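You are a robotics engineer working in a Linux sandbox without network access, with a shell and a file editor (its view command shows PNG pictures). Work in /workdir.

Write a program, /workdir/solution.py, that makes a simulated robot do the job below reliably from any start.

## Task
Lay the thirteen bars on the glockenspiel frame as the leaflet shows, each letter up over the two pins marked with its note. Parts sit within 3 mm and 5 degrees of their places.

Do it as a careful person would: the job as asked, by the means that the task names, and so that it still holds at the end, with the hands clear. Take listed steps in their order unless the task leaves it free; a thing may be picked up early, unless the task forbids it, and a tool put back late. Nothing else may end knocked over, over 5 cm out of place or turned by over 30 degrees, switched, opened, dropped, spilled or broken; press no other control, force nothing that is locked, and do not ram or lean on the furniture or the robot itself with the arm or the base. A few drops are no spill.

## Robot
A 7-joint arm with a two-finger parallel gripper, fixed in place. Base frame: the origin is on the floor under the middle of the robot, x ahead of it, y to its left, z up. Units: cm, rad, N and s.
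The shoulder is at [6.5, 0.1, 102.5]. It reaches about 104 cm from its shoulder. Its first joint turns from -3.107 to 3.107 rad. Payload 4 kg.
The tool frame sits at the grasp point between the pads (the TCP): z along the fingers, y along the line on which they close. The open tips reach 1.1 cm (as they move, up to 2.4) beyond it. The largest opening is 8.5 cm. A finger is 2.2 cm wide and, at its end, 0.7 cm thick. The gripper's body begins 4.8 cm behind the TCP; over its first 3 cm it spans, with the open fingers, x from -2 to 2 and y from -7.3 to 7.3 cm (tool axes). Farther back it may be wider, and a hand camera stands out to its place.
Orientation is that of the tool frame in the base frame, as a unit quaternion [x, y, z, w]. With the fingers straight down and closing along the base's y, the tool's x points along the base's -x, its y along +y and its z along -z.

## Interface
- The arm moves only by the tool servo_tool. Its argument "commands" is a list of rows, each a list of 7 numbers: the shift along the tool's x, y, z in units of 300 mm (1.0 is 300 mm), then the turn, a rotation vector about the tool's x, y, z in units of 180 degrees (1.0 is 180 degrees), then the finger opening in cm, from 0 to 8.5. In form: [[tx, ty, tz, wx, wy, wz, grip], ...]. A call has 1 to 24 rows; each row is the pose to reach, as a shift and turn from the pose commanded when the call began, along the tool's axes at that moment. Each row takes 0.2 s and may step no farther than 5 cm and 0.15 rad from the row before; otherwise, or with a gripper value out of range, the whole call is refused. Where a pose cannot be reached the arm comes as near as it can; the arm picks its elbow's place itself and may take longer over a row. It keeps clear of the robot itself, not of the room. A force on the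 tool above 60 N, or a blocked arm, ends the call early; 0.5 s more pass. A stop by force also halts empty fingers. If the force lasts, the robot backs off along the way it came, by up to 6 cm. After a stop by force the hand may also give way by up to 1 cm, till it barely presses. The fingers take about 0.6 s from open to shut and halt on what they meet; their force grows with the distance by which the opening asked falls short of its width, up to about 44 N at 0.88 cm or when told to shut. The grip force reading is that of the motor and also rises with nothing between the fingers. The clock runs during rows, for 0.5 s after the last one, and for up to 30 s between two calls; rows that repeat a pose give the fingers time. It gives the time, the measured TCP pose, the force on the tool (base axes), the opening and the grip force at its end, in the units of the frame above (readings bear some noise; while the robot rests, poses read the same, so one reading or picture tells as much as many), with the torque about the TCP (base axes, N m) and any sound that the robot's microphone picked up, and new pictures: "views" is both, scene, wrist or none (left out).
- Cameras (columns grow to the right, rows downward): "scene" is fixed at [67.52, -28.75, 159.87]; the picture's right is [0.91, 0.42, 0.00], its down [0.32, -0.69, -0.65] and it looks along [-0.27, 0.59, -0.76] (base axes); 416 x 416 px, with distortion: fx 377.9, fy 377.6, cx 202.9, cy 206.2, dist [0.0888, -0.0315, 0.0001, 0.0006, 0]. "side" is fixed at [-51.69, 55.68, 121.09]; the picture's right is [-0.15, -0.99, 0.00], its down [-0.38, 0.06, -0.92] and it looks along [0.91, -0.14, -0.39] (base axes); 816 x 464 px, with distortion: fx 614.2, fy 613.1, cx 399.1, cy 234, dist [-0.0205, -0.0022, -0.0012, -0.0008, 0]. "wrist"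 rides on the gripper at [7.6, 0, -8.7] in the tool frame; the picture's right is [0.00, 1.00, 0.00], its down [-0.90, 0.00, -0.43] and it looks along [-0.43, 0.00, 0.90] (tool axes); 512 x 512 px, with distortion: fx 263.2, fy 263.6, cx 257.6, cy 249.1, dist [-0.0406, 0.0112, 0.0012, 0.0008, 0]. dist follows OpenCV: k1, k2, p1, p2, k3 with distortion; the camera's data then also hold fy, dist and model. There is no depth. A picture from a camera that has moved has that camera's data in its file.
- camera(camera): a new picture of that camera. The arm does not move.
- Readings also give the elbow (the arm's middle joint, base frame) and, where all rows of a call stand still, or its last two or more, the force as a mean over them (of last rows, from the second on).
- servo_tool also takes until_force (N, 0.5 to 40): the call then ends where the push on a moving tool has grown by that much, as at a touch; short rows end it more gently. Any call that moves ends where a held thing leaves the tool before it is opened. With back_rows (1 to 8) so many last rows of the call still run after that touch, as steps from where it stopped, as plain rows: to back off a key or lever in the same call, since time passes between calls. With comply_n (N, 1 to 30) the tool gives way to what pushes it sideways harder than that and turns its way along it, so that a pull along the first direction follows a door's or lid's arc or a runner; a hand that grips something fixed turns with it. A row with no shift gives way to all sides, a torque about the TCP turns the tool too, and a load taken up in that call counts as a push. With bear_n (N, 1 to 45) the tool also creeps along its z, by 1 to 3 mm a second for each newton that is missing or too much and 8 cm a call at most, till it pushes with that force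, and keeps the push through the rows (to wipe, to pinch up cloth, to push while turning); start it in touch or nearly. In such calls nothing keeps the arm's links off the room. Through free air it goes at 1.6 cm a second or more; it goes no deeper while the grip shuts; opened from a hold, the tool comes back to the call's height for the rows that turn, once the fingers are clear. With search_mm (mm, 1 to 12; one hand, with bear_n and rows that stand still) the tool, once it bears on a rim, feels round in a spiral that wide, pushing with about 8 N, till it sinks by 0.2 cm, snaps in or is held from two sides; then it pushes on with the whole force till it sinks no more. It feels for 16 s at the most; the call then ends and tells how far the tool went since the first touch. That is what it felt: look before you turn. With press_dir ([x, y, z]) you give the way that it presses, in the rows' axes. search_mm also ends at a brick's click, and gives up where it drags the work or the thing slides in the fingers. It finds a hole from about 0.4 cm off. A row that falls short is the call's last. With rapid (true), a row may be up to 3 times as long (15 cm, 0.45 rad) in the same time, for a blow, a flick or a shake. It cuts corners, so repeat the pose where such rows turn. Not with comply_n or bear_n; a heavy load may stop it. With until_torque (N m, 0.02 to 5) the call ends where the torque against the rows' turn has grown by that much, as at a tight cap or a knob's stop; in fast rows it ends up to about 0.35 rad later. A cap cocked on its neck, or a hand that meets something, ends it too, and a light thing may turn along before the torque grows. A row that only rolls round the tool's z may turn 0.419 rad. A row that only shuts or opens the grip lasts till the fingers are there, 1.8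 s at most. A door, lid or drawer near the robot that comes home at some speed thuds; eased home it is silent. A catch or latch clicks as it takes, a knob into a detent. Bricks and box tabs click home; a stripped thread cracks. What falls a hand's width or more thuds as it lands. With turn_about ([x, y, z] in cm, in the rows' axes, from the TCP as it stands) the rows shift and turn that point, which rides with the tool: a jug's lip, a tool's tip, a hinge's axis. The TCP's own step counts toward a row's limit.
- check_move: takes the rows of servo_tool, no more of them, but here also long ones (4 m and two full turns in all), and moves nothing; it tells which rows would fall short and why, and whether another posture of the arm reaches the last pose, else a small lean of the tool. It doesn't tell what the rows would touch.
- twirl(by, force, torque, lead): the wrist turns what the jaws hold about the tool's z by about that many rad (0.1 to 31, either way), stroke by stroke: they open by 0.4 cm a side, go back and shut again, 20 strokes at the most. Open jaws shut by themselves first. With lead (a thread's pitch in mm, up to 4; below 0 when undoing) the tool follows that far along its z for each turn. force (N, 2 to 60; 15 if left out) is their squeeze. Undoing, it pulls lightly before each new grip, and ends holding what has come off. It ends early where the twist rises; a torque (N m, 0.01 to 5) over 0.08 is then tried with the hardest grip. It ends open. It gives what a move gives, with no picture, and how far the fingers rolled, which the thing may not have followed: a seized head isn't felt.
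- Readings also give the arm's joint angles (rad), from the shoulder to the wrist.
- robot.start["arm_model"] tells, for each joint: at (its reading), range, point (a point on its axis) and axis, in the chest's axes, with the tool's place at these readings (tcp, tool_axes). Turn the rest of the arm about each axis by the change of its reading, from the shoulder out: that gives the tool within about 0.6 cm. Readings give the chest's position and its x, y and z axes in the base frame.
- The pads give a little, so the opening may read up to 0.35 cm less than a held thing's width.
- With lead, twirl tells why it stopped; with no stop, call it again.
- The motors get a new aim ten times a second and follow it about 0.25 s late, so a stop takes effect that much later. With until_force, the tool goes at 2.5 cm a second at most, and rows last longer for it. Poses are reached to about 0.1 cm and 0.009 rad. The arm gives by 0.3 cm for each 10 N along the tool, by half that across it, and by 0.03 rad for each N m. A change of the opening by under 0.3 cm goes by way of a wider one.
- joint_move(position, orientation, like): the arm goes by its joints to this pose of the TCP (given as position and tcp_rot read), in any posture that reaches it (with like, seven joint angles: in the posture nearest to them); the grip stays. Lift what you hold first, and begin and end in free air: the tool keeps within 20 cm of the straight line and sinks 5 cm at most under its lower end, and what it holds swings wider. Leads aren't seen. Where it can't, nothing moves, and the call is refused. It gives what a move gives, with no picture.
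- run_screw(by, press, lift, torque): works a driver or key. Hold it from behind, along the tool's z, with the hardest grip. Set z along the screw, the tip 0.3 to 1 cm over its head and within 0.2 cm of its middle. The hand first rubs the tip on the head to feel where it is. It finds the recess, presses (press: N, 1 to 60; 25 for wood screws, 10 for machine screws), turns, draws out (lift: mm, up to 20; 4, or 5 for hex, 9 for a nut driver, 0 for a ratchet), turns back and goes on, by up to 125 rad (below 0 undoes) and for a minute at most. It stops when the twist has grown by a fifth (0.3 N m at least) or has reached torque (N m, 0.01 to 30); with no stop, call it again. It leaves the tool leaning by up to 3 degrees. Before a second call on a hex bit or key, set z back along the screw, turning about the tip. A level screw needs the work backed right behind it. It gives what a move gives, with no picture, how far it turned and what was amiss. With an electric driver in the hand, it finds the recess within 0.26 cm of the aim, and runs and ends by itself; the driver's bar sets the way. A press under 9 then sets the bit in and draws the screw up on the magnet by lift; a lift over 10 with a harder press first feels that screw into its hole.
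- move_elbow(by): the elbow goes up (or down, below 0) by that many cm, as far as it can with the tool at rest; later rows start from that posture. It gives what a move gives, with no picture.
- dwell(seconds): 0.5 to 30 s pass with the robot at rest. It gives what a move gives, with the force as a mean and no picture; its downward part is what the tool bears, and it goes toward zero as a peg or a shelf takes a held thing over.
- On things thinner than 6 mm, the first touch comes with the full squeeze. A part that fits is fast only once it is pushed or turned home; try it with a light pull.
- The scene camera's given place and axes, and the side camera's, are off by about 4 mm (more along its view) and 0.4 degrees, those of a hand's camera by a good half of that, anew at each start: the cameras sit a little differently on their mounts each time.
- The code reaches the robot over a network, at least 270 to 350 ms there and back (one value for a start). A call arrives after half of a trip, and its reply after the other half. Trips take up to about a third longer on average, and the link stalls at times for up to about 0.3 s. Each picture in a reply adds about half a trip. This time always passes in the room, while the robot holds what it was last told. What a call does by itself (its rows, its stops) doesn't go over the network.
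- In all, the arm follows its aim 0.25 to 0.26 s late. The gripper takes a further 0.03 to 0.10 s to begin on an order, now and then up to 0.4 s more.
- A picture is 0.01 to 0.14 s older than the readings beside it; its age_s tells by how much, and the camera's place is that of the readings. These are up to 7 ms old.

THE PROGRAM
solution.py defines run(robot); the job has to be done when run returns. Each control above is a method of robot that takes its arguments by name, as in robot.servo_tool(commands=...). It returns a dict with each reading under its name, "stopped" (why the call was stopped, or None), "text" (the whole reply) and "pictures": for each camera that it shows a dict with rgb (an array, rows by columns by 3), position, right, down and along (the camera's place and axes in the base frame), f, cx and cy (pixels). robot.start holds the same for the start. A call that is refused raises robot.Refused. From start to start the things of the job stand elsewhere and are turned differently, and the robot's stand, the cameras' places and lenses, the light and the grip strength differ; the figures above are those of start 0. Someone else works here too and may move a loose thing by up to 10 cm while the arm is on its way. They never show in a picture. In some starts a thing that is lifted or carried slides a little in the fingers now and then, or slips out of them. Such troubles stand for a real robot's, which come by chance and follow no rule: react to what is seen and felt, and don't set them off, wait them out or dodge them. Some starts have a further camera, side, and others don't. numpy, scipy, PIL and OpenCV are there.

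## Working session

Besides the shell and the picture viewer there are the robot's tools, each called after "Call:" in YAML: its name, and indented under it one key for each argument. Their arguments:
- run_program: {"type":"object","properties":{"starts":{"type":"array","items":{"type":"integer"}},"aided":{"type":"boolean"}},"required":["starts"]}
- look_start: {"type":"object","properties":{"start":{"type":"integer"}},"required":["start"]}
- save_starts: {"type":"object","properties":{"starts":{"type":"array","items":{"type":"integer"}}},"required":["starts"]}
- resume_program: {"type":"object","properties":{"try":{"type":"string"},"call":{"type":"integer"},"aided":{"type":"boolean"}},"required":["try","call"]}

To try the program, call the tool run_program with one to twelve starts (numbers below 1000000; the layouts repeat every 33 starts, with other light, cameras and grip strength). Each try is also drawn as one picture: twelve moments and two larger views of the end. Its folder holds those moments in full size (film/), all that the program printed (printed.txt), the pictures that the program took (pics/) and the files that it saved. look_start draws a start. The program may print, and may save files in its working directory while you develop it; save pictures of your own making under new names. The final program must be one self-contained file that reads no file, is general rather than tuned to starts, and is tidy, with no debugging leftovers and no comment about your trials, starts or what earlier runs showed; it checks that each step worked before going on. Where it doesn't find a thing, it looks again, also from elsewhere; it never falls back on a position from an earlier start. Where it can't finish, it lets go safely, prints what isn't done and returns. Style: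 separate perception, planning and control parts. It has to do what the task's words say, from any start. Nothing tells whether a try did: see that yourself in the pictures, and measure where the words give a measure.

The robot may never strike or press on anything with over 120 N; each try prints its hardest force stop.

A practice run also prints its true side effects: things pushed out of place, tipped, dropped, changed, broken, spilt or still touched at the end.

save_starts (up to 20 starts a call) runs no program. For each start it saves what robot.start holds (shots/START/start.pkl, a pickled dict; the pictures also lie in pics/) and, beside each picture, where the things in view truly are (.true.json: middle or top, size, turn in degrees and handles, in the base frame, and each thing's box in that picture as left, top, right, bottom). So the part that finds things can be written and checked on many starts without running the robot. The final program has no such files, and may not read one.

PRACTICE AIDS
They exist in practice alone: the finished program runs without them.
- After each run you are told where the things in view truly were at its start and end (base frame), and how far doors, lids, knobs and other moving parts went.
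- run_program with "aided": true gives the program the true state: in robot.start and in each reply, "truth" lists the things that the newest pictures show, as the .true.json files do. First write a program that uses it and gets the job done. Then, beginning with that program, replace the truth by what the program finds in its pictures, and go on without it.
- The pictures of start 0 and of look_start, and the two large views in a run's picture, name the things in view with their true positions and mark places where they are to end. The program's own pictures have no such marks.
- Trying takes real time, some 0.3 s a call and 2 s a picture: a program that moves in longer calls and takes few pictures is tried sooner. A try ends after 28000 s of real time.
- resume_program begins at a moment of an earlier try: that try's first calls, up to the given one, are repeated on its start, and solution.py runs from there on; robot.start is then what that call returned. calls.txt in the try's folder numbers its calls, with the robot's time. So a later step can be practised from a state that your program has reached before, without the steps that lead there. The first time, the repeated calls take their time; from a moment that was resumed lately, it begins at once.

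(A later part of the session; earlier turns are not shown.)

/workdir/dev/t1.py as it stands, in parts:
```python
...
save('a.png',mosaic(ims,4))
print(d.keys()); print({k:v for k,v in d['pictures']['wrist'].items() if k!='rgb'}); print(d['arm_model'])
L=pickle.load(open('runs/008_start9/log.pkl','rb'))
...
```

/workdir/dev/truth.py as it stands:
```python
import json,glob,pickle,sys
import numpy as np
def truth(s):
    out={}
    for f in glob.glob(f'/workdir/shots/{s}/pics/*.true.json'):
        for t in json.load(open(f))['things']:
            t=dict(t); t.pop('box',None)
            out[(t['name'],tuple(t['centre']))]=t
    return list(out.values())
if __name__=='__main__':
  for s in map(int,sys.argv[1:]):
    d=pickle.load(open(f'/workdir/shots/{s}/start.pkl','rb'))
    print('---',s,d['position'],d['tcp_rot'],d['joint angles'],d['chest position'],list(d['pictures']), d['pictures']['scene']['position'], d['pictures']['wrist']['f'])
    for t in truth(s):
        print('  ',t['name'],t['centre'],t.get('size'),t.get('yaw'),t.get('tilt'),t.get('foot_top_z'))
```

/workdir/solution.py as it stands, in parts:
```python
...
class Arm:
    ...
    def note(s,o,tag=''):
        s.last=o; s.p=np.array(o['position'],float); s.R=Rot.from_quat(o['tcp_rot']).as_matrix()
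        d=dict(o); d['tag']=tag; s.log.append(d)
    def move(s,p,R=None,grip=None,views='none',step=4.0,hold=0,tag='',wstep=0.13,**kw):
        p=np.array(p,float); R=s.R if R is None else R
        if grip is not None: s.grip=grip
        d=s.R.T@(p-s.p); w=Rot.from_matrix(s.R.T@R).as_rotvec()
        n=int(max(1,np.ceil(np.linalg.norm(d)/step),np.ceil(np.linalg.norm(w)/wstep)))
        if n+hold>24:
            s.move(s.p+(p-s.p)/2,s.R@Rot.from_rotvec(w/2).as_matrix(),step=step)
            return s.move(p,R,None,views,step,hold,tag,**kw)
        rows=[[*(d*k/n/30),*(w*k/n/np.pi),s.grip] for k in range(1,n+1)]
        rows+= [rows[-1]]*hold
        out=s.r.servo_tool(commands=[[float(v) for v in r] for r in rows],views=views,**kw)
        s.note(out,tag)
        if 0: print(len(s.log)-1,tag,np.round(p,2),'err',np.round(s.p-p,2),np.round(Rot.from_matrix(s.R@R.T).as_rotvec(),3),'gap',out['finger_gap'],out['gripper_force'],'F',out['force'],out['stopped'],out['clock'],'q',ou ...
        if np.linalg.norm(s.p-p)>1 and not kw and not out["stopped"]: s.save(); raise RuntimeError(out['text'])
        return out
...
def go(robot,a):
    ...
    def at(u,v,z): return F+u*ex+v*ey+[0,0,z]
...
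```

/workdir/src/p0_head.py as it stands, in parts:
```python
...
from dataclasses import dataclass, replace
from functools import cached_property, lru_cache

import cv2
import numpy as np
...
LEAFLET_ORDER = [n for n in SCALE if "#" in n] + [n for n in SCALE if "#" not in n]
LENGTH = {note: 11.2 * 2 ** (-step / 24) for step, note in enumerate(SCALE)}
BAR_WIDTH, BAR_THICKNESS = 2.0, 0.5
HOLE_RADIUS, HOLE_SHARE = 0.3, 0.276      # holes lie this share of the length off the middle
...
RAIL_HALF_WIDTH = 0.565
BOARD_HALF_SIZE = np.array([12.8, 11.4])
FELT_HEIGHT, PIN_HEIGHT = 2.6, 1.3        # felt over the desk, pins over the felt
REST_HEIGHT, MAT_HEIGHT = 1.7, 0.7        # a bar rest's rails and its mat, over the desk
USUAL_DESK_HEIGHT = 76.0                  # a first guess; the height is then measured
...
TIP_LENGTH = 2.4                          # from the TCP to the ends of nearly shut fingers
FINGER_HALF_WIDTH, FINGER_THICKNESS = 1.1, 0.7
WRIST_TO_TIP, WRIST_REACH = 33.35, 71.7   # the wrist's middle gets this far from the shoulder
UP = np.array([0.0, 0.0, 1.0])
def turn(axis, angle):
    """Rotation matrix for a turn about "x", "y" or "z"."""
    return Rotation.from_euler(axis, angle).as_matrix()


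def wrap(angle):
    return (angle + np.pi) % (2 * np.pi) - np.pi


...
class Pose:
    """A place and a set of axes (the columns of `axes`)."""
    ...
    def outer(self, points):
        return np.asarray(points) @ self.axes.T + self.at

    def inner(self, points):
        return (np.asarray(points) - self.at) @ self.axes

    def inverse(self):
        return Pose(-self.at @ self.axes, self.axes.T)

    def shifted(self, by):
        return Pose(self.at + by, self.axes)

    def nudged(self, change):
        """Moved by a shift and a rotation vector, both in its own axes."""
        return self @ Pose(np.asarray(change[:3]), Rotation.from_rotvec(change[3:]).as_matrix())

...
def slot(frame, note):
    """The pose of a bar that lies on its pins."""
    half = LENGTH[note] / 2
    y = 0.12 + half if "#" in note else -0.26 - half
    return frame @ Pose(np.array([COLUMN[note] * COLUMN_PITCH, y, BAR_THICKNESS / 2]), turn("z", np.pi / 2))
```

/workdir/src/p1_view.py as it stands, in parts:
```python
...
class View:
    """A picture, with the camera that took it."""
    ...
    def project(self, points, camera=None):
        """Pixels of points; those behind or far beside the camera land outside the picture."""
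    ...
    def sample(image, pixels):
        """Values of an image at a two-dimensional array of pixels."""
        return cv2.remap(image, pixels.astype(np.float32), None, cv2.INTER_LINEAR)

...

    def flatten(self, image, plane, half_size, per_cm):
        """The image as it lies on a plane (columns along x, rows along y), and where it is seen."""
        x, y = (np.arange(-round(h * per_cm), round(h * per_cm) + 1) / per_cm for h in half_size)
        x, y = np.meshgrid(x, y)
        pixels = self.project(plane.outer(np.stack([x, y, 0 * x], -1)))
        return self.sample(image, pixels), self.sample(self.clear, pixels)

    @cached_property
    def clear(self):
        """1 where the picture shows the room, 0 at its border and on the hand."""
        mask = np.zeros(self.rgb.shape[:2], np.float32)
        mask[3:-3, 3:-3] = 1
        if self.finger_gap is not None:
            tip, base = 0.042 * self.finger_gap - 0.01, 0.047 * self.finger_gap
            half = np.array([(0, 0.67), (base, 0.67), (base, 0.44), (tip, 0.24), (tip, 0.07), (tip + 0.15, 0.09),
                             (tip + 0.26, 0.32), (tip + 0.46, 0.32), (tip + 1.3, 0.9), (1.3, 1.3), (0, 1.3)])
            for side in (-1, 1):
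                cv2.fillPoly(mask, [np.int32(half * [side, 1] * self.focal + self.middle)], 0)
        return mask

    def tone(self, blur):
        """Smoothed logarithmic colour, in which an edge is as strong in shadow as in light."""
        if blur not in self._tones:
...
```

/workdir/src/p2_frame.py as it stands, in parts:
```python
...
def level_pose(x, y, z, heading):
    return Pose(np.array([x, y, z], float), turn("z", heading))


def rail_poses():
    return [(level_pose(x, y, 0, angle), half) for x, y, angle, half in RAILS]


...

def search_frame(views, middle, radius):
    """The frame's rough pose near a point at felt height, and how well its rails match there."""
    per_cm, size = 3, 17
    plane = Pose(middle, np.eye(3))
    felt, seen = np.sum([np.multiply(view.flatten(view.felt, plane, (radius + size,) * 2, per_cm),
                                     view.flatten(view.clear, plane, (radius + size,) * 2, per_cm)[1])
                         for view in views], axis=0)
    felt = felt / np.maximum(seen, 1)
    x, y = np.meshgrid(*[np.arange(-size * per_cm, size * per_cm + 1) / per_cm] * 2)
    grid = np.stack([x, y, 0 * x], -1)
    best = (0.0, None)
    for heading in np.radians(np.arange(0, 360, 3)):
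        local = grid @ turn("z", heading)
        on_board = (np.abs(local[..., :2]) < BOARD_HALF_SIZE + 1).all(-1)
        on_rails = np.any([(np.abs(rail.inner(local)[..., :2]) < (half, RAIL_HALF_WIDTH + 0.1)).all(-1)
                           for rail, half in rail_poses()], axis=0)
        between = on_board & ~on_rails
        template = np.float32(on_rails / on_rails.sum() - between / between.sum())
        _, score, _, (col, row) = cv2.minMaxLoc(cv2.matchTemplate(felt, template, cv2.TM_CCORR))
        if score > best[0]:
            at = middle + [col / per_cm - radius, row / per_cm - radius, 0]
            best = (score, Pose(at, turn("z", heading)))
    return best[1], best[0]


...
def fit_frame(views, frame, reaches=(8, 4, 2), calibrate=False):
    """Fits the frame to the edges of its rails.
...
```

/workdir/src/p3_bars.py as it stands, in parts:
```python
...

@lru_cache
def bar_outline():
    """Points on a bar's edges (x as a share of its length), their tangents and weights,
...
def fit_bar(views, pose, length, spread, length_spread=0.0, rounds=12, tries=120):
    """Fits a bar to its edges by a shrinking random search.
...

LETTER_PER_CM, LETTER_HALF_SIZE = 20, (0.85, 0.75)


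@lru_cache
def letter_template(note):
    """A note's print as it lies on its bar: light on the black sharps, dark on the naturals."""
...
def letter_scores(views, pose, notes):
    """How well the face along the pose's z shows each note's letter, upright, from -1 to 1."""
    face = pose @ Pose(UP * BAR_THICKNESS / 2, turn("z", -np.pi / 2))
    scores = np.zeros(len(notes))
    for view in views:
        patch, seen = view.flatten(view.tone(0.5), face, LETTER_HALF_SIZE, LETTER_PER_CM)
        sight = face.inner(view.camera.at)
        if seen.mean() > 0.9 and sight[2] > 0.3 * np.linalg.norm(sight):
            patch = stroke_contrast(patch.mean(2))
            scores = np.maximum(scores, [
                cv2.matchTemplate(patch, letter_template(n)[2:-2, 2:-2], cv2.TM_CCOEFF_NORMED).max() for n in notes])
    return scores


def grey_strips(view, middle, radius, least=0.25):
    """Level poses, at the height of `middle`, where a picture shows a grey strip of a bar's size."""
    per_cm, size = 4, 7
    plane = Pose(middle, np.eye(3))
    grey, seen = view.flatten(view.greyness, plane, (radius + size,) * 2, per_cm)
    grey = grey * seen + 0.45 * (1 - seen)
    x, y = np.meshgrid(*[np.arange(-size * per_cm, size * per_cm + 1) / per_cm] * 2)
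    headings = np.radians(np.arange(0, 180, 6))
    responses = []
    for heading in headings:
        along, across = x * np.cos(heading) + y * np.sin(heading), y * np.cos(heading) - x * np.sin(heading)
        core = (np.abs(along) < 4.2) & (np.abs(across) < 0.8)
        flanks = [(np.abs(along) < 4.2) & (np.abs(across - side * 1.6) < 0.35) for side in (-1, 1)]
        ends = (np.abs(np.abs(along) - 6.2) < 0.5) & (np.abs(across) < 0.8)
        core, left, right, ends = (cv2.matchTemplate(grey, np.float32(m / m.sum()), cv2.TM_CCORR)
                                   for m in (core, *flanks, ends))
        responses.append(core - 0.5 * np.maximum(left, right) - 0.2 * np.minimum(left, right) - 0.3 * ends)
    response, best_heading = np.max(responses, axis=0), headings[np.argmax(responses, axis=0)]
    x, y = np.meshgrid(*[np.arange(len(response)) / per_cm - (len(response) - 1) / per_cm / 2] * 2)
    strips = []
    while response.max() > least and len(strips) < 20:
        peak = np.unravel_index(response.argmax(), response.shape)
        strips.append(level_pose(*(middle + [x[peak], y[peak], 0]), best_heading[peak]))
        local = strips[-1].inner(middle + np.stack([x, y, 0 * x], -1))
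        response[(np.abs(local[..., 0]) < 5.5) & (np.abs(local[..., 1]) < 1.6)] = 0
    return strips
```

View /workdir/dev/a.png

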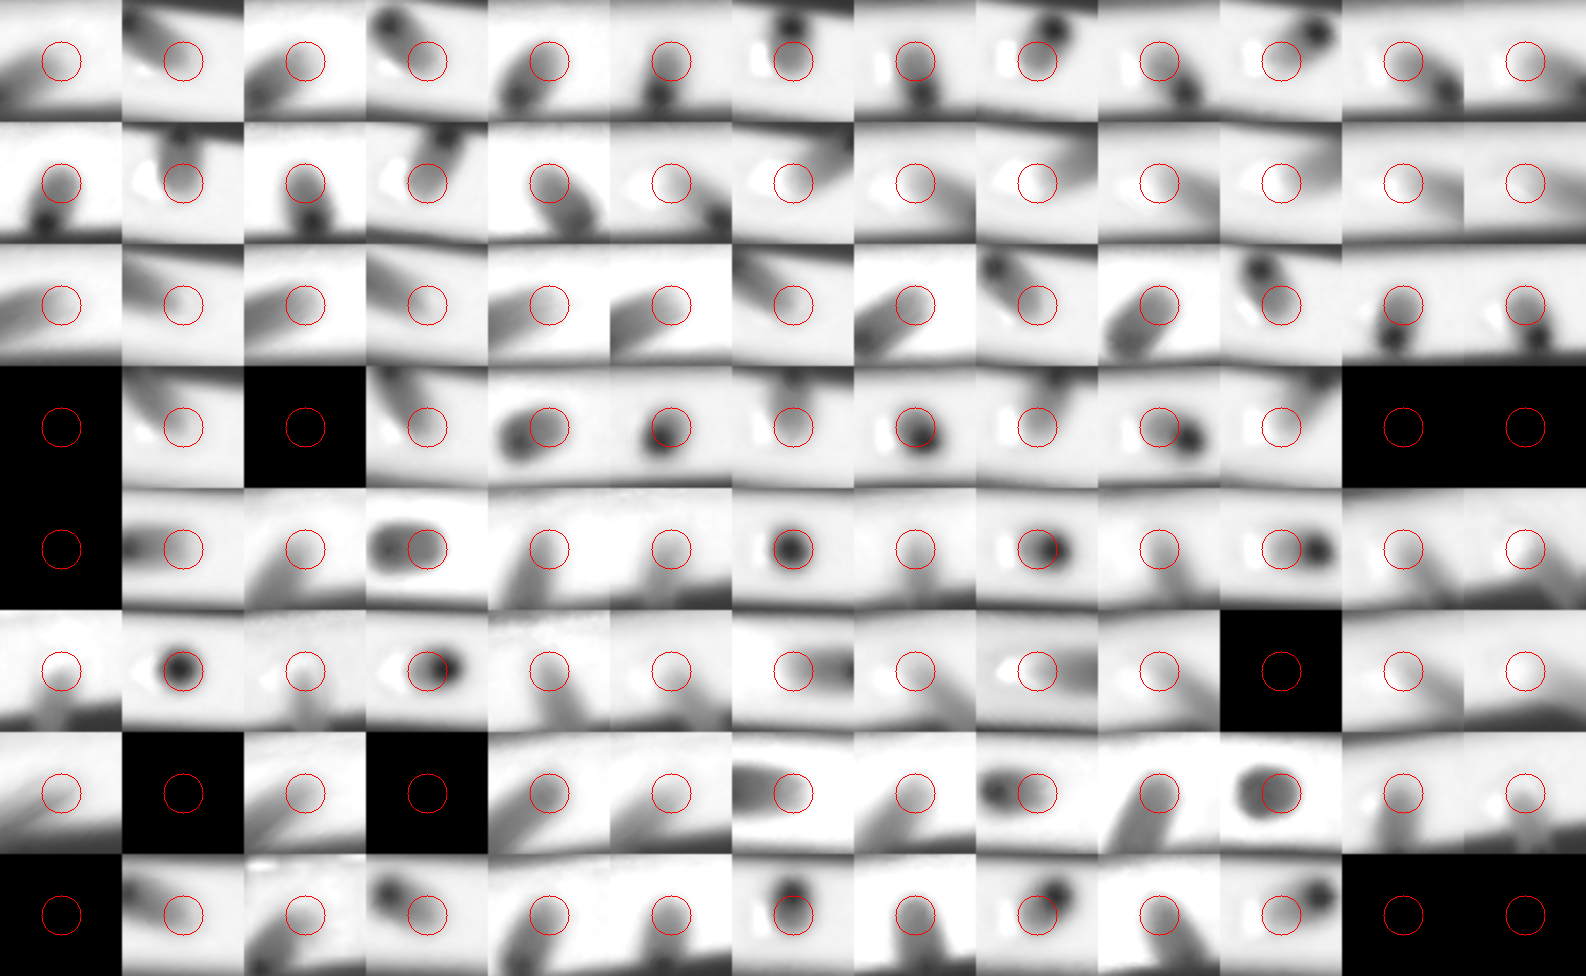

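```bash
cd /workdir; python - <<'E'
s=open('src/p3_bars.py').read()
s=s[:s.index('def grey_strips')]
s+='''def bar_candidates(view, plane, radius):
    """Level poses on a plane where a picture shows two edges a bar's width apart, with grey between."""
    per_cm, size = 6, 5
    reach = (radius + size,) * 2
    tone, seen = view.flatten(view.tone(1.0), plane, reach, per_cm)
    grey = view.flatten(view.greyness, plane, reach, per_cm)[0] * seen
    slope_x, slope_y = (cv2.Sobel(tone, cv2.CV_32F, *order) / 4 for order in ((1, 0), (0, 1)))
    seen = cv2.erode(seen, np.ones((3, 3)))
    x, y = np.meshgrid(*[np.arange(-size * per_cm, size * per_cm + 1) / per_cm] * 2)
    headings, responses = np.radians(np.arange(0, 180, 5)), []
    for heading in headings:
        cos, sin = np.float32([np.cos(heading), np.sin(heading)])
        contrast = np.linalg.norm(slope_y * cos - slope_x * sin, axis=-1)
        contrast = seen * contrast / (contrast + 0.3)

        def band(image, offset, half_width):
            inside = (np.abs(x * cos + y * sin) < 4) & (np.abs(y * cos - x * sin - offset) < half_width)
            return cv2.matchTemplate(image, np.float32(inside / inside.sum()), cv2.TM_CCORR)

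        edges = np.minimum(band(contrast, -1, 0.17), band(contrast, 1, 0.17)) - band(contrast, 0, 0.5)
        stands_out = band(grey, 0, 0.6) - np.maximum(band(grey, -1.6, 0.3), band(grey, 1.6, 0.3))
        responses.append(edges + 0.3 * band(grey, 0, 0.6) + 0.2 * stands_out)
    response, best_heading = np.max(responses, axis=0), headings[np.argmax(responses, axis=0)]
    x, y = np.meshgrid(*[(np.arange(len(response)) - (len(response) - 1) / 2) / per_cm] * 2)
    grid, found = np.stack([x, y, 0 * x], -1), []
    while response.max() > 0.25 and len(found) < 20:
        peak = np.unravel_index(response.argmax(), response.shape)
        found.append(level_pose(*grid[peak], best_heading[peak]))
        alike = np.abs(np.sin(best_heading - best_heading[peak])) < 0.3
        response[alike & (np.abs(found[-1].inner(grid)[..., :2]) < (4.5, 1.0)).all(-1)] = 0
    return [plane @ pose for pose in found]


def overlap(first, second):
    """Whether two poses of bars would take up much the same space."""
    return (abs(first.axes[:, 0] @ second.axes[:, 0]) > 0.95
            and (np.abs(first.inner(second.at)) < (5.0, 1.5, 0.45)).all())


def face_greyness(views, pose, length):
    points = pose.outer([[(x * length, y, 0) for x in (-0.42, -0.36, -0.17, 0.17, 0.36, 0.42) for y in (-0.4, 0.4)]])
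    return np.mean([view.sample(view.greyness, view.project(points)).mean() for view in views])


def fit_unknown_bar(views, seed):
    """The pose, length and outline score of a bar near a seed, however it lies."""
    sight = views[0].camera.at - seed.at
    starts = [seed.shifted(sight / sight[2] * rise) for rise in (-1.3, 0, 1.3)]
    fits = [fit_bar(views, start, 9.6, (1.2, 0.3, 0.6, 0.3, 0.12, 0.05), 1.0, rounds=9) for start in starts]
    pose, length, _ = max(fits, key=lambda fit: fit[2])
    return fit_bar(views, pose, length, (0.5, 0.15, 0.25, 0.2, 0.06, 0.02), 0.7, rounds=15)


def name_bars(views, fits, notes):
    """Gives fitted bars their notes, each at most once, by their lengths and letters."""
    turns = [np.eye(3), turn("z", np.pi), turn("x", np.pi), turn("y", np.pi)]
    options, costs = [], np.zeros((len(fits), len(notes)))
    for row, (pose, length, score) in enumerate(fits):
        poses = sorted((Pose(pose.at, pose.axes @ t) for t in turns), key=lambda p: p.axes[2, 2])
        letters = np.array([letter_scores(views, p, notes) for p in poses])
        options.append([Bar(note, poses[column.argmax() if column.max() > LEGIBLE else 0], score, column.max())
                        for note, column in zip(notes, letters.T)])
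        unread = letters.max() - letters.max(0) if letters.max() > LEGIBLE else 0.1
        costs[row] = ((length - np.array([LENGTH[n] for n in notes])) / 0.6) ** 2 + 5 * unread - 2 * score
    costs = np.minimum(costs, 0)
    return [options[row][col] for row, col in zip(*linear_sum_assignment(costs)) if costs[row, col] < 0]


def find_bars(views, plane, radius, notes):
    """The bars with these notes that lie near a plane, from pictures taken at several places."""
    fits = sorted((fit_unknown_bar(views, seed) for seed in bar_candidates(views[0], plane, radius)),
                  key=lambda fit: -fit[2])
    kept = []
    for pose, length, score in fits:
        if (score > CLEAR_OUTLINE and face_greyness(views, pose, length) > 0.4
                and not any(overlap(pose, other[0]) for other in kept)):
            kept.append((pose, length, score))
    return name_bars(views, kept, notes)


def follow_bar(views, note, pose, spread):
    """The bar with this note near a pose at which it is expected, letter up, or None."""
    for widen in (1, 3):
        found, _, score = fit_bar(views, pose, LENGTH[note], np.multiply(spread, widen), rounds=18)
        letters = letter_scores(views, found, SCALE)
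        own = letters[SCALE.index(note)]
        if score > CLEAR_OUTLINE and own > max(LEGIBLE, letters.max() - 0.04):
            return Bar(note, found, score, own)
    return None


def find_rests(views, plane, radius):
    """The middles of the green bar rests that the pictures show on a plane."""
    votes = sum(np.multiply(*view.flatten(view.greenness, plane, (radius, radius), 1)) for view in views)
    cover = cv2.blur(np.minimum(votes, 1), (17, 17))
    middles = []
    while cover.max() > 0.12 and len(middles) < 4:
        row, col = np.unravel_index(cover.argmax(), cover.shape)
        rows, cols = np.indices(cover.shape)
        near = np.hypot(rows - row, cols - col) < 20
        weights = np.minimum(votes, 1) * near
        middles.append(plane.outer([np.average(cols, weights=weights) - radius,
                                    np.average(rows, weights=weights) - radius, 0]))
        cover[np.hypot(rows - row, cols - col) < 26] = 0
    return middles

'''
s=s.replace('''@lru_cache
def bar_outline''','''CLEAR_OUTLINE, LEGIBLE = 0.42, 0.6        # least scores for an outline and for a letter
LETTER_PER_CM, LETTER_HALF_SIZE = 20, (0.85, 0.75)


@lru_cache
def bar_outline''',1).replace('''LETTER_PER_CM, LETTER_HALF_SIZE = 20, (0.85, 0.75)


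@lru_cache
def letter_template''','''@lru_cache
def letter_template''')
s=s.replace('seen.mean() > 0.9','seen.mean() > 0.7')
open('src/p3_bars.py','w').write(s)
s=open('src/p1_view.py').read()
s=s.replace('''    @cached_property
    def greyness''','''    @cached_property
    def greenness(self):
        """How much each pixel looks like the mat of a bar rest, from 0 to 1."""
        _, green, blue = cv2.split(self.rgb + 4)
        return np.clip((-self.redness - 0.06) / 0.08, 0, 1) * np.clip((1 - blue / green) / 0.08, 0, 1)

    @cached_property
    def greyness''')
open('src/p1_view.py','w').write(s)
E
cat > dev/t3.py <<'E'
exec(open('/workdir/dev/lib.py').read())
from truth import truth
for s in range(23):
    d=pickle.load(open(f'shots/{s}/start.pkl','rb')); r=[]; R=[np.array(t['centre']) for t in truth(s) if t['name']=='bar rest']
    V=[View(d['pictures'][k],8.5 if k=='wrist' else None) for k in d['pictures']]
    for vs in [[v] for v in V]+[V]:
        t0=time.time(); f,sc=search_frame(vs,np.array([6.5,0,78.6]),90)
        r.append('%.2f %s'%(sc,None if f is None else np.round([*(f.at)[:2],np.degrees(wrap(f.heading))]).astype(int)))
    M=find_rests(V,Pose(f.at-[0,0,1.9],f.axes),55)
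    print(s,r,round(time.time()-t0,1),[f.inner(m)[:2].round().astype(int).tolist() for m in M],[f.inner(m)[:2].round().astype(int).tolist() for m in R])
E
python dev/t3.py
```

```text
0 ['0.67 [ 50  42 -45]', '0.24 [ 49  43 -45]', '0.74 [ 49  43 -45]', '0.69 [ 50  43 -45]'] 2.1 [[-36, -11], [32, -9], [35, 7]] [[-36, -11]]
1 ['0.71 [ 52  46 -45]', '0.22 [ 52  46 -45]', '0.83 [ 52  46 -45]', '0.73 [ 52  46 -45]'] 2.1 [[31, -12], [-35, -11], [10, 49], [34, 6]] [[-35, -10]]
2 ['0.74 [ 54  46 -45]', '0.76 [ 53  46 -45]', '0.79 [ 52  46 -45]', '0.57 [ 53  46 -45]'] 2.4 [[33, -8], [-33, -10], [6, 49]] [[33, -10]]
3 ['0.72 [ 50  49 -45]', '0.53 [ 49  49 -45]', '0.72 [ 45  51 -45]', '0.33 [ 50  49 -45]'] 2.2 [[31, -10], [-30, -13], [34, 4]] [[33, -11]]
4 ['0.77 [ 46  46 -45]', '0.71 [ 46  46 -45]', '0.58 [ 46  46 -45]', '0.69 [ 46  46 -45]'] 2.1 [[33, -9], [-32, -8], [35, 5]] [[-32, -7]]
5 ['0.71 [ 41  43 -45]', '0.76 [ 42  42 -45]', '0.68 [ 43  42 -45]', '0.58 [ 42  42 -45]'] 2.0 [[35, -9], [-31, -12], [33, 8], [3, 49]] []
6 ['0.75 [ 50  50 -45]', '0.70 [ 50  49 -45]', '0.82 [ 50  49 -45]', '0.56 [ 50  49 -45]'] 2.2 [[31, -11], [-32, -10], [7, 50]] [[31, -12]]
7 ['0.70 [ 59  46 -45]', '0.50 [ 60  46 -45]', '0.68 [ 60  44 -45]', '0.64 [ 60  45 -45]'] 2.1 [[32, -10], [-32, -12], [33, 6], [3, 50]] [[-35, -11]]
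8 ['0.68 [ 49  35 -45]', '0.36 [ 49  35 -45]', '0.84 [ 50  36 -45]', '0.61 [ 49  35 -45]'] 2.0 [[34, -14], [-33, -14], [14, 47]] [[-34, -14]]
9 ['0.80 [ 57  49 -45]', '0.80 [ 56  49 -45]', '0.76 [ 56  50 -45]', '0.77 [ 56  49 -45]'] 2.1 [[34, -9], [-31, -13], [36, 7]] [[-30, -12]]
10 ['0.68 [ 52  49 -45]', '0.64 [ 50  49 -45]', '0.78 [ 50  49 -45]', '0.41 [ 50  49 -45]'] 2.1 [[37, -7], [-32, -11], [33, 6]] []
11 ['0.76 [ 54  52 -45]', '0.60 [ 53  53 -45]', '0.76 [ 53  53 -45]', '0.72 [ 53  53 -45]'] 2.2 [[31, -14], [-29, -12], [8, 49]] []
12 ['0.77 [ 46  38 -45]', '0.30 [ 46  39 -45]', '0.72 [ 46  39 -45]', '0.70 [ 46  39 -45]'] 2.3 [[32, -12], [-36, -9], [36, 9]] [[32, -13]]
13 ['0.71 [ 42  51 -45]', '0.73 [ 42  50 -45]', '0.76 [ 42  50 -45]', '0.62 [ 42  50 -45]'] 2.3 [[-29, -11], [33, -11], [37, 6]] [[35, -13]]
14 ['0.80 [ 43  50 -45]', '0.75 [ 42  49 -45]', '0.70 [ 43  50 -45]', '0.65 [ 43  50 -45]'] 2.1 [[37, -13], [-31, -13]] [[37, -13]]
15 ['0.73 [ 57  51 -45]', '0.37 [ 56  49 -45]', '0.77 [ 56  50 -45]', '0.37 [ 56  50 -45]'] 2.4 [[31, -13], [-29, -9], [35, 6]] [[-30, -9]]
16 ['0.80 [ 50  50 -45]', '0.76 [ 49  50 -45]', '0.70 [ 50  50 -45]', '0.62 [ 50  50 -45]'] 3.0 [[35, -14], [-36, -14], [34, 8]] [[36, -14]]
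17 ['0.77 [ 43  43 -45]', '0.76 [ 42  43 -45]', '0.82 [ 42  43 -45]', '0.63 [ 43  43 -45]'] 2.7 [[36, -10], [-31, -12], [13, 48]] []
18 ['0.65 [ 50  41 -45]', '0.71 [ 49  43 -45]', '0.73 [ 50  43 -45]', '0.55 [ 49  43 -45]'] 3.1 [[37, -10], [-29, -12], [32, 10], [12, 46]] [[-30, -11]]
19 ['0.79 [ 49  47 -45]', '0.58 [ 48  49 -45]', '0.75 [ 48  50 -45]', '0.40 [ 48  50 -45]'] 2.8 [[32, -8], [-31, -12]] []
20 ['0.77 [ 35  49 -45]', '0.61 [ 35  49 -45]', '0.81 [ 36  50 -45]', '0.63 [ 35  49 -45]'] 2.8 [[-31, -12], [37, -6], [35, 10], [12, 48]] []
21 ['0.76 [ 46  54 -45]', '0.24 [ 46  53 -45]', '0.80 [ 46  53 -45]', '0.66 [ 46  53 -45]'] 2.4 [[32, -8], [-32, -14], [12, 48]] [[32, -9]]
22 ['0.67 [ 46  52 -45]', '0.55 [ 46  53 -45]', '0.78 [ 46  53 -45]', '0.67 [ 46  53 -45]'] 2.7 [[34, -12], [-34, -12], [35, 8]] []
```

```bash
cd /workdir; python - <<'E'
s=open('src/p2_frame.py').read()
a=s.index('def search_frame'); b=s.index('    x, y = np.meshgrid(*[np.arange(-size')
s=s[:a]+'''def search_frame(view, middle, radius):
    """The frame's rough pose near a point at felt height, and how well its rails match there."""
    per_cm, size = 3, 17
    felt = np.multiply(*view.flatten(view.felt, Pose(middle, np.eye(3)), (radius + size,) * 2, per_cm))
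'''+s[b:]
open('src/p2_frame.py','w').write(s)
E
cat > src/p4_plan.py <<'E'

# =============================================================================
# Planning.  Hand poses are those of the point between the finger ends.
# =============================================================================

CAMERA_IN_HAND = np.array([7.6, 0.0, -8.7 - TIP_LENGTH])
CLEAR_SIGHT = np.array([-0.14, 0.0, 1.0])     # a line of sight well clear of the fingers
DEEP_GRIP = 0.75                              # finger ends this far under a bar hold it firmly
LEANS = np.radians(np.arange(0, 42, 3))


@dataclass(frozen=True)
class Grasp:
    hand: Pose
    opening: float
    width: float                              # of the bar between the fingers
    spare: float                              # the grip still holds if the hand stops this much higher
    direct: bool                              # the bar can go from this grip straight to its pins


def hand_axes(heading, lean=0.0, roll=0.0):
    """Fingers down and the camera towards `heading`; a lean points the fingers that way too."""
    return turn("z", heading) @ turn("x", np.pi) @ turn("y", lean) @ turn("x", roll)


def corner_drop(hand, gap=0.0):
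    """How far the lowest corner of the fingers lies under the hand's point."""
    return FINGER_HALF_WIDTH * abs(hand.axes[2, 0]) + (gap / 2 + FINGER_THICKNESS) * abs(hand.axes[2, 1])


def at_height(pose, height):
    return Pose(np.r_[pose.at[:2], height], pose.axes)


def is_seated(bar, frame):
    miss = slot(frame, bar.note).inverse() @ bar.pose
    return bool((np.abs(miss.at) < (0.3, 0.3, 0.4)).all() and np.abs(miss.heading) < 0.06 and miss.axes[2, 2] > 0.994)


class Planner:
    def __init__(self, shoulder):
        self.shoulder = shoulder

    def bearing(self, point):
        return np.arctan2(*(point - self.shoulder)[1::-1])

    def reaches(self, hand):
        """Whether the arm stretches that far, and the wrist turns that way with room to spare."""
        wrist = hand.at - WRIST_TO_TIP * hand.axes[:, 2]
        heading = np.arctan2(hand.axes[0, 1], -hand.axes[1, 1])
        return (np.linalg.norm(wrist - self.shoulder) < WRIST_REACH
                and abs(wrap(heading - self.bearing(hand.at))) < 2.0)

    def upright(self, point, heading):
        """The hand at a point, leaning no more than it must to get there, or None."""
        poses = (Pose(point, hand_axes(heading, lean)) for lean in LEANS)
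        return next((hand for hand in poses if self.reaches(hand)), None)

    def viewpoint(self, target, heading, height, lean=0.1, roll=0.0):
        """The hand `height` over a target, so that its camera sees it clear of the fingers, or None."""
        for more in LEANS:
            axes = hand_axes(heading, lean + more, roll)
            camera, sight = axes @ CAMERA_IN_HAND, axes @ CLEAR_SIGHT
            hand = Pose(target - camera + sight * (height + camera[2]) / sight[2], axes)
            if self.reaches(hand):
                return hand
        return None

    def grasps(self, bar, frame, others):
        """Ways to take a bar, the best first."""
        on_edge = abs(bar.pose.axes[2, 2]) < 0.65
        closing, width = (bar.pose.axes[:, 2], BAR_THICKNESS) if on_edge else (bar.pose.axes[:, 1], BAR_WIDTH)
        half_height = (BAR_WIDTH + BAR_THICKNESS - width) / 2
        down = closing * closing[2] - UP
        options = []
        for side, lean, along, room in product((1, -1), np.r_[LEANS, -LEANS[3::3]], (0, -1.2, 1.2, -2.8, 2.8), (1.2, 0.5)):
            y, z = side * closing, down / np.linalg.norm(down)
            middle = bar.pose.outer([along, 0, 0])
            hand = Pose(middle, np.stack([np.cross(y, z), y, z], 1) @ turn("y", lean))
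            if not self.reaches(hand.shifted(4 * UP)):
                continue
            clearance = finger_clearance(hand, width + room, frame, others)
            depth = min(half_height + DEEP_GRIP - FINGER_HALF_WIDTH * abs(np.sin(lean)), clearance)
            hand = hand.shifted(depth * z)
            bite = depth + half_height + 0.5 * FINGER_HALF_WIDTH * abs(np.sin(lean))
            if bite < 0.25:
                continue
            final = slot(frame, bar.note) @ bar.pose.inverse() @ hand
            direct = (not on_edge and bar.pose.axes[2, 2] > 0 and final.axes[2, 2] < -0.75
                      and self.reaches(final.shifted(3 * UP)))
            cost = 0.15 * abs(along) + 0.8 * abs(lean) - min(bite, 1.0) - 0.4 * room - 1.5 * direct
            options.append((cost, Grasp(hand, width + room, width, bite - 0.25, direct)))
        return [grasp for _, grasp in sorted(options, key=lambda option: option[0])]


def finger_clearance(hand, opening, frame, others):
    """How far open fingers can go down from a pose before they meet the desk, the frame or other bars."""
    ends = hand.outer([(x, side * (opening / 2 + y), 0) for x in np.linspace(-1.1, 1.1, 7)
                       for side in (-1, 1) for y in (0.05, 0.3, 0.55)])
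    local = frame.inner(ends)
    ground = np.full(len(ends), 0.03 - FELT_HEIGHT)
    ground[(np.abs(local[:, :2]) < BOARD_HALF_SIZE + 0.1).all(1)] = 0.1 - RAIL_HEIGHT
    for rail, half in rail_poses():
        ground[(np.abs(rail.inner(local)[:, :2]) < (half, RAIL_HALF_WIDTH)).all(1)] = 0.0
    ground[(np.linalg.norm(local[:, None, :2] - pin_places(), axis=-1) < 0.35).any(1)] = PIN_HEIGHT + 0.1
    for other in others:
        inside = other.pose.inner(ends + np.outer(other.pose.at[2] - ends[:, 2], UP))
        covered = (np.abs(inside[:, :2]) < (LENGTH[other.note] / 2, BAR_WIDTH / 2)).all(1)
        top = other.pose.outer(inside * [1, 1, 0])[:, 2] + BAR_THICKNESS / 2 - frame.at[2]
        ground = np.where(covered, np.maximum(ground, top), ground)
    return (local[:, 2] - ground).min()

E
cat > src/p5_ctrl.py <<'E'

# =============================================================================
# Control
# =============================================================================

WIDE_OPEN = 8.5


class Setback(Exception):
    """A step did not work out."""


class Arm:
    """Moves the hand, and keeps the robot's latest readings."""

    def __init__(self, robot):
        self.robot = robot
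        self.opening = WIDE_OPEN
        self.load = None                      # width of what the fingers should be holding
        self.mount_error = np.zeros(6)
        self.take(robot.start)

    def take(self, reply):
        self.reply = reply
        tcp = Pose(np.array(reply["position"], float), Rotation.from_quat(reply["tcp_rot"]).as_matrix())
        self.hand = tcp.shifted(TIP_LENGTH * tcp.axes[:, 2])

    def view(self, camera="wrist"):
        """A camera's picture with the hand where it is."""
        if camera not in self.reply.get("pictures", {}):
            self.reply["pictures"] = self.robot.camera(camera=camera)["pictures"]
        picture = self.reply["pictures"][camera]
        return View(picture, self.reply["finger_gap"], self.mount_error) if camera == "wrist" else View(picture)

    def path(self, waypoints, step):
        poses, start = [], self.hand
        for end in waypoints:
            swing = Rotation.from_matrix(start.axes.T @ end.axes).as_rotvec()
            count = int(max(np.linalg.norm(end.at - start.at) / step, np.linalg.norm(swing) / 0.12) + 1)
            poses += [start.nudged(np.r_[0, 0, 0, share * swing]).shifted(share * (end.at - start.at))
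                      for share in np.arange(1, count + 1) / count]
            start = end
        return poses

    def follow(self, poses, look=False, **options):
        """Sends poses as rows.  Returns whether all of them ran."""
        tip = Pose(TIP_LENGTH * UP, np.eye(3))
        for first in range(0, len(poses), 24):
            changes = [tip @ self.hand.inverse() @ pose @ tip.inverse() for pose in poses[first:first + 24]]
            rows = [np.r_[c.at / 30, Rotation.from_matrix(c.axes).as_rotvec() / np.pi, self.opening].tolist()
                    for c in changes]
            views = "wrist" if look and first + 24 >= len(poses) else "none"
            try:
                self.take(self.robot.servo_tool(commands=rows, views=views, **options))
            except self.robot.Refused as refusal:
                raise Setback(f"a move was refused: {refusal}") from None
            if self.load and self.reply["finger_gap"] < self.load - 0.35:
                self.load = None
                raise Setback("the bar slipped out of the fingers")
            if self.reply["stopped"]:
                return False
        return True

    def move(self, *waypoints, step=3.0, look=False):
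        """Goes through free air, and checks that the hand arrived."""
        goal = waypoints[-1]
        if goal is None:
            raise Setback("a place is out of reach")
        poses = self.path(waypoints, step)
        self.follow(poses + poses[-1:] * look, look)
        miss = goal.inverse() @ self.hand
        if np.linalg.norm(miss.at) > 0.6 or Rotation.from_matrix(miss.axes).magnitude() > 0.06:
            raise Setback(f"the hand did not arrive: {self.reply['stopped'] or 'out of reach'}")

    def feel(self, goal, force=4.0, step=0.3):
        """Goes slowly towards a pose until the hand touches.  Returns how far it stopped short."""
        self.follow(self.path([goal], step), until_force=force)
        return np.linalg.norm(goal.at - self.hand.at)

    def rise(self, height):
        if self.hand.at[2] < height - 0.3:
            self.move(at_height(self.hand, height), step=2.0)

    def open(self, opening):
        self.opening, self.load = opening, None
        self.follow([self.hand] * 3)

    def shut_on(self, width):
        self.opening = max(width - 1.0, 0.0)
        self.follow([self.hand] * 4)
        if abs(self.reply["finger_gap"] - width) > 0.3:
            raise Setback("the fingers did not close on a bar")
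        self.load = width


class Job:
    """Finds the frame and the bars, and lays the bars one by one."""

    def __init__(self, robot):
        self.arm = Arm(robot)
        self.cameras = list(robot.start["pictures"])
        self.planner = Planner(np.add(robot.start["chest position"], robot.start["arm_model"]["point"][1]))
        self.frame = None
        self.bars = {}                        # note -> the bar as it was last seen
        self.missing = {}                     # note -> the place near which it went astray

    @property
    def desk(self):
        return self.frame.at[2] - FELT_HEIGHT

    @property
    def ahead(self):
        return self.frame.heading + np.pi / 2

    @property
    def carry_height(self):
        return self.desk + 6.5

    def travel(self, goal, look=False):
        """Goes to a pose at a safe height, and to and from the frame by way of its open front."""
        if goal is None:
            raise Setback("a place is out of reach")
        height = self.carry_height
        start, end = (at_height(pose, max(pose.at[2], height)) for pose in (self.arm.hand, goal))
        waypoints = [start] * (self.arm.hand.at[2] < height - 0.3)
        (x0, y0, _), (x1, y1, _) = self.frame.inner([start.at, end.at])
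        if max(abs(x0), abs(x1)) > 14 and min(abs(x0), abs(x1)) < 14 and (y0 if abs(x0) < 14 else y1) > -4:
            side = np.sign(x0 if abs(x0) > 14 else x1)
            corner = self.frame.outer([8 * side, -7, min(start.at[2], end.at[2]) - self.frame.at[2]])
            waypoints.append(Pose(corner, (start if abs(x0) < 14 else end).axes))
        waypoints += [end] * (goal.at[2] < height - 0.3)
        self.arm.move(*waypoints, goal, look=look)

    def look_from(self, hand):
        self.travel(hand, look=True)
        return self.arm.view()

    # ---- finding things ----

    def find_frame(self):
        """Looks for the frame with all cameras, and then along the arm's reach."""
        middle = np.r_[self.planner.shoulder[:2], USUAL_DESK_HEIGHT + FELT_HEIGHT]
        start = self.planner.bearing(self.arm.hand.at)
        for bearing in [None] + [start + swing for swing in (0, -0.6, 0.6, -1.2, 1.2)]:
            if bearing is not None:
                point = middle + turn("z", bearing) @ [40, 0, 25]
                self.arm.move(Pose(point, hand_axes(bearing, 0.3)), look=True)
            views = [self.arm.view(camera) for camera in self.cameras]
            self.frame, score = max((search_frame(view, middle, 90) for view in views), key=lambda found: found[1])
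            if score > 0.45 and self.measure_frame():
                return find_rests(views, self.frame.shifted((MAT_HEIGHT - FELT_HEIGHT) * UP), 55)
        raise Setback("the frame is nowhere to be seen")

    def measure_frame(self):
        """Measures the frame, and the hand camera's mounting, from several sides."""
        first = self.planner.viewpoint(self.frame.outer([0, -1, 0]), self.ahead, 13)
        if first is None:
            return False
        self.arm.move(at_height(first, max(first.at[2], self.arm.hand.at[2])), first, look=True)
        views = [self.arm.view()]
        frame, score = search_frame(views[0], self.frame.at, 14)
        if score < 0.3:
            return False
        self.frame = fit_frame(views, frame, (10, 6, 3))[0]
        for x, swing, lean, roll in ((-5, 0.9, 0.1, 0), (0, 0, 0.5, 0), (5, -0.9, 0.1, 0), (0, 0, 0.1, 0.35)):
            hand = self.planner.viewpoint(self.frame.outer([x, 0, 0]), self.ahead + swing, 9, lean, roll)
            if hand is not None:
                views.append(self.look_from(hand))
        frame, error, agreeing = fit_frame(views, self.frame, (12, 8, 4, 2, 2), calibrate=True)
        if agreeing < 150 * len(views):
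            return False
        self.frame, self.arm.mount_error = frame, error
        return True

    def track_frame(self, view):
        """Updates the frame's pose from a picture.  Returns whether the rails were where they are expected."""
        frame, _, agreeing = fit_frame([view], self.frame)
        if agreeing >= 20:
            self.move_frame(frame)
        return agreeing >= 20

    def move_frame(self, frame):
        for note, bar in self.bars.items():
            if is_seated(bar, self.frame):
                self.bars[note] = replace(bar, pose=frame @ self.frame.inverse() @ bar.pose)
        self.frame = frame

    def refind_frame(self):
        """Looks for the frame again, round the place where it stood."""
        for x in (0, -8, 8):
            view = self.look_from(self.planner.viewpoint(self.frame.outer([x, -3, 0]), self.ahead, 14))
            frame, score = search_frame(view, self.frame.at, 15)
            if score > 0.15:
                frame, _, agreeing = fit_frame([view], frame, (10, 6, 3, 2))
                if agreeing >= 50:
                    return self.move_frame(frame)
        raise Setback("the frame is nowhere to be seen")

    def inspect(self, point, radius=15, height=10):
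        """Looks at the bars round a point from three places."""
        plane = Pose(np.r_[point[:2], self.desk + REST_HEIGHT + BAR_THICKNESS], self.frame.axes)
        hands = [self.planner.viewpoint(plane.outer([x, y, 0]), self.ahead, height, lean, roll)
                 for x, y, lean, roll in ((0, 0, 0.1, 0), (-2, 0, 0.3, 0.25), (2, 0, 0.1, -0.25))]
        if None in hands:
            return
        views = [self.look_from(hand) for hand in hands]
        nearby = [n for n in SCALE if n not in self.bars or (np.abs(plane.inner(self.bars[n].pose.at)) < radius + 12).all()]
        for bar in find_bars(views, plane, radius, nearby):
            self.bars[bar.note] = bar

    def search(self, note):
        """Looks for a bar near where it was last, and then all along the desk."""
        last = self.missing.get(note)
        places = [self.frame.outer([x, y, 0]) for x in (0, -22, 22, -42, 42) for y in (-13, 0)]
        if last is not None:
            places = [last] + sorted(places, key=lambda place: np.linalg.norm(place - last))
        for place in places:
            if note in self.bars:
                return
            self.inspect(place)
        if note not in self.bars:
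            raise Setback("the bar is nowhere to be seen")

    def lose_sight_of(self, note, place):
        self.bars.pop(note, None)
        x, y, _ = self.frame.inner(place)
        self.missing[note] = self.frame.outer([x, min(y, 5), 0])

    # ---- handling a bar ----

    def approach(self, note, attempt):
        """Brings the open fingers over a bar, and returns the grasp once the bar is seen to lie still there."""
        for _ in range(4):
            bar = self.bars[note]
            others = [other for other in self.bars.values() if other is not bar]
            grasps = self.planner.grasps(bar, self.frame, others)
            if not grasps:
                raise Setback("the fingers find no room round the bar")
            grasp = grasps[0]
            self.arm.opening = max(grasp.opening, 3.2)
            view = self.look_from(at_height(grasp.hand, max(bar.pose.at[2] + 4, self.desk + 5)))
            if bar.letter_score > LEGIBLE:
                seen = follow_bar([view], note, bar.pose, (0.3, 0.2, 0.04, 0.01, 0.01, 0.03))
            else:
                pose, _, score = fit_bar([view], bar.pose, LENGTH[note], (0.3, 0.2, 0.04, 0.01, 0.01, 0.03))
                seen = replace(bar, pose=pose) if score > CLEAR_OUTLINE else None
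            if seen is None:
                break
            self.bars[note] = seen
            if np.linalg.norm(seen.pose.at - bar.pose.at) < 0.5:
                return replace(grasp, hand=seen.pose @ bar.pose.inverse() @ grasp.hand)
        raise Setback("the bar is not where it was")

    def pick(self, note, grasp):
        """Takes a bar and lifts it.  Returns the bar's pose in the hand."""
        self.arm.opening = grasp.opening
        self.arm.move(grasp.hand.shifted(2.2 * UP), step=1.5)
        if self.arm.feel(grasp.hand) > grasp.spare + 0.1:
            raise Setback("the fingers met something beside the bar")
        self.arm.shut_on(grasp.width)
        held = self.arm.hand.inverse() @ self.bars.pop(note).pose
        self.arm.rise(self.carry_height)
        return held

    def place(self, note, held):
        """Carries a bar to its pins, lowers it over them and lets go."""
        hover = (PIN_HEIGHT + 1.2) * UP
        for _ in range(4):
            view = self.look_from(slot(self.frame, note).shifted(hover) @ held.inverse())
            if not self.track_frame(view):
                self.refind_frame()
                continue
            seen = follow_bar([view], note, self.arm.hand @ held, (0.2, 0.08, 0.2, 0.005, 0.04, 0.008))
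            if seen is None:
                raise Setback("the bar does not sit in the fingers as it should")
            held = self.arm.hand.inverse() @ seen.pose
            seat = slot(self.frame, note) @ held.inverse()
            if np.linalg.norm((seat.at - self.arm.hand.at)[:2]) > 1.0:
                continue
            for _ in range(3):
                self.arm.move(seat.shifted((PIN_HEIGHT + 0.4) * UP), step=1.0)
                if np.linalg.norm((seat.at - self.arm.hand.at)[:2]) < 0.08:
                    break
            lowest = self.frame.at[2] + 0.05 + corner_drop(seat)
            self.arm.feel(at_height(seat, max(seat.at[2] + 0.1, lowest)), step=0.25)
            if self.arm.hand.at[2] - seat.at[2] < PIN_HEIGHT - 0.3:
                self.arm.open(BAR_WIDTH + 0.4)
                return
            self.arm.move(seat.shifted(hover), step=1.0)
        raise Setback("the bar does not go over its pins")

    def check_seat(self, note):
        self.arm.rise(self.frame.at[2] + 3)
        target = slot(self.frame, note)
        view = self.look_from(self.planner.viewpoint(target.at, self.ahead, 4.5))
        self.track_frame(view)
        bar = follow_bar([view], note, slot(self.frame, note), (0.15, 0.1, 0.2, 0.02, 0.04, 0.02))
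        if bar is None or not is_seated(bar, self.frame):
            self.lose_sight_of(note, target.at)
        else:
            self.bars[note] = bar

    def let_go(self):
        if self.arm.load:
            self.arm.feel(at_height(self.arm.hand, self.desk))
            self.arm.open(self.arm.load + 0.5)
        else:
            self.arm.open(max(self.arm.reply["finger_gap"] + 0.4, self.arm.opening))
        self.arm.rise(self.carry_height)

    def lay(self, note):
        for attempt in range(8):
            try:
                if note not in self.bars:
                    self.search(note)
                if is_seated(self.bars[note], self.frame):
                    return
                grasp = self.approach(note, attempt)
                held = self.pick(note, grasp)
                if not grasp.direct:
                    raise Setback("not direct")
                self.place(note, held)
                self.check_seat(note)
            except Setback as setback:
                print(f"{note}: {setback}")
                self.lose_sight_of(note, self.bars[note].pose.at if note in self.bars else self.arm.hand.at)
                self.let_go()

    def work(self):
        for rest in self.find_frame():
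            if len(self.bars) < len(SCALE) and self.frame.inner(rest)[1] < 5:
                self.inspect(rest)
        for note in LEAFLET_ORDER:
            self.lay(note)
        self.arm.opening = WIDE_OPEN
        self.look_from(self.planner.viewpoint(self.frame.at, self.ahead, 12))


def run(robot):
    Job(robot).work()
E
python - <<'E'
s=open('/workdir/src/p0_head.py').read()
s=s.replace("from functools import cached_property, lru_cache\n","from functools import cached_property, lru_cache\nfrom itertools import product\n")
s=s.replace("REST_HEIGHT, MAT","RAIL_HEIGHT = 1.4                         # felt over the frame's board\nREST_HEIGHT, MAT")
s+='''
@lru_cache
def pin_places():
    """Where the pins stand, in the frame's x and y."""
    origin = Pose(np.zeros(3), np.eye(3))
    return np.array([slot(origin, note).outer([end * HOLE_SHARE * LENGTH[note], 0, 0])[:2]
                     for note in SCALE for end in (-1, 1)])

'''
open('/workdir/src/p0_head.py','w').write(s)
E
cat > dev/wrap.py <<'E'


# ---------------- development recorder (not part of the final program) ----------------
import pickle, traceback, time, builtins
_LOG=[]; _REC=[]; _T0=time.process_time()
def dlog(*a): _LOG.append(' '.join(str(x) for x in a))
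def print(*a): dlog('PRINT',*a); builtins.print(*a)
np.set_printoptions(precision=2,suppress=True,linewidth=200)
class _Proxy:
    def __init__(s,r): s._r=r; s.start=r.start; s.Refused=r.Refused; _REC.append(dict(r.start,tag='start')); s.truth={}; s.see(r.start)
    def see(s,o):
        for t in o.get('truth') or []:
            if 'note bar' in t['name']:
                n=min(SCALE,key=lambda n:abs(LENGTH[n]-max(t['size']))+9*(('#' in n)!=('sharp' in t['name']))); s.truth[n]=t
            elif 'frame' in t['name']: s.truth['frame']=t
    def __getattr__(s,k):
        def f(**kw):
            o=getattr(s._r,k)(**kw); s.see(o)
            st=[x.name for x in traceback.extract_stack() if x.name not in('f','w','follow','move','run','_run','work','<module>','<listcomp>','travel')]
            d=dict(o); d['tag']='/'.join(st[-3:]); d['kw']=kw; d['frame']=_JOB and _JOB[0].frame and (_JOB[0].frame.at,_JOB[0].frame.axes); d['mount']=_JOB and _JOB[0].arm.mount_error
            if not o.get('pictures'): d.pop('truth',None)
            _REC.append(d)
            if o.get('stopped'): dlog('   #%d'%(len(_REC)-1),d['tag'],'STOP',o['stopped'][:60],np.array(o['position']),o['force'],o['finger_gap'])
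            return o
        return f
_JOB=[]
def _cmp(b):
    t=_JOB[0].arm.robot.truth.get(b.note); s='%s %s h%.0f up%.2f o%.2f l%.2f'%(b.note,b.pose.at,np.degrees(b.pose.heading),b.pose.axes[2,2],b.outline_score,b.letter_score)
    if t: s+=' | err %s %.0f tilt %s'%(b.pose.at-t['centre'],np.degrees(wrap(b.pose.heading-np.radians(t['yaw']+90))),t['tilt'])
    return s
def _short(x):
    if isinstance(x,Bar): return _cmp(x)
    if isinstance(x,Pose): return 'P%s %s'%(x.at,np.degrees(Rotation.from_matrix(x.axes).as_euler('ZYX')).round(1))
    if isinstance(x,Grasp): return 'G(%s op%.1f sp%.2f %s)'%(_short(x.hand),x.opening,x.spare,x.direct)
    if isinstance(x,list) and x and isinstance(x[0],Bar): return ''.join('\n        '+_cmp(b) for b in x)
    if isinstance(x,tuple): return ' '.join(_short(y) for y in x)
    if isinstance(x,(float,np.floating)): return '%.2f'%x
    return str(x)
def _trace(owner,name):
    g=globals(); f=g[name] if owner is None else getattr(owner,name,None)
    if f is None: return
    def w(*a,**k):
        try: r=f(*a,**k)
        except Setback as e: dlog('#%d'%(len(_REC)-1),name,'FAILED',e); raise
        dlog('#%d'%(len(_REC)-1),name,*[x for x in a if isinstance(x,str)],'->',_short(r),'t=%.0f'%_REC[-1].get('clock',0)); return r
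    if owner is None: g[name]=w
    else: setattr(owner,name,w)
for _n in('search_frame','fit_frame','follow_bar','find_bars'): _trace(None,_n)
for _n in('approach','pick','place','check_seat','flip','set_down','topple','review','bare_place'): _trace(Job,_n)
_trace(Arm,'feel')
_init=Job.__init__
def _i(s,r): _init(s,r); _JOB.append(s)
Job.__init__=_i
_run=run
def run(robot):
    del _LOG[:],_REC[:],_JOB[:]
    try: _run(_Proxy(robot))
    except Exception: dlog(traceback.format_exc()); builtins.print('CRASH')
    finally:
        dlog('cpu',time.process_time()-_T0)
        open('log.txt','w').write('\n'.join(_LOG)+'\n'); pickle.dump(_REC,open('log.pkl','wb'))
E
cat > dev/build.sh <<'E'
#!/bin/bash
cd /workdir; cat src/p*.py > solution.py; for f in "$@"; do cat dev/$f.py >> solution.py; done; python -c "import solution" && wc -l solution.py
E
chmod +x dev/build.sh; dev/build.sh wrap
```

```text
1035 solution.py
```

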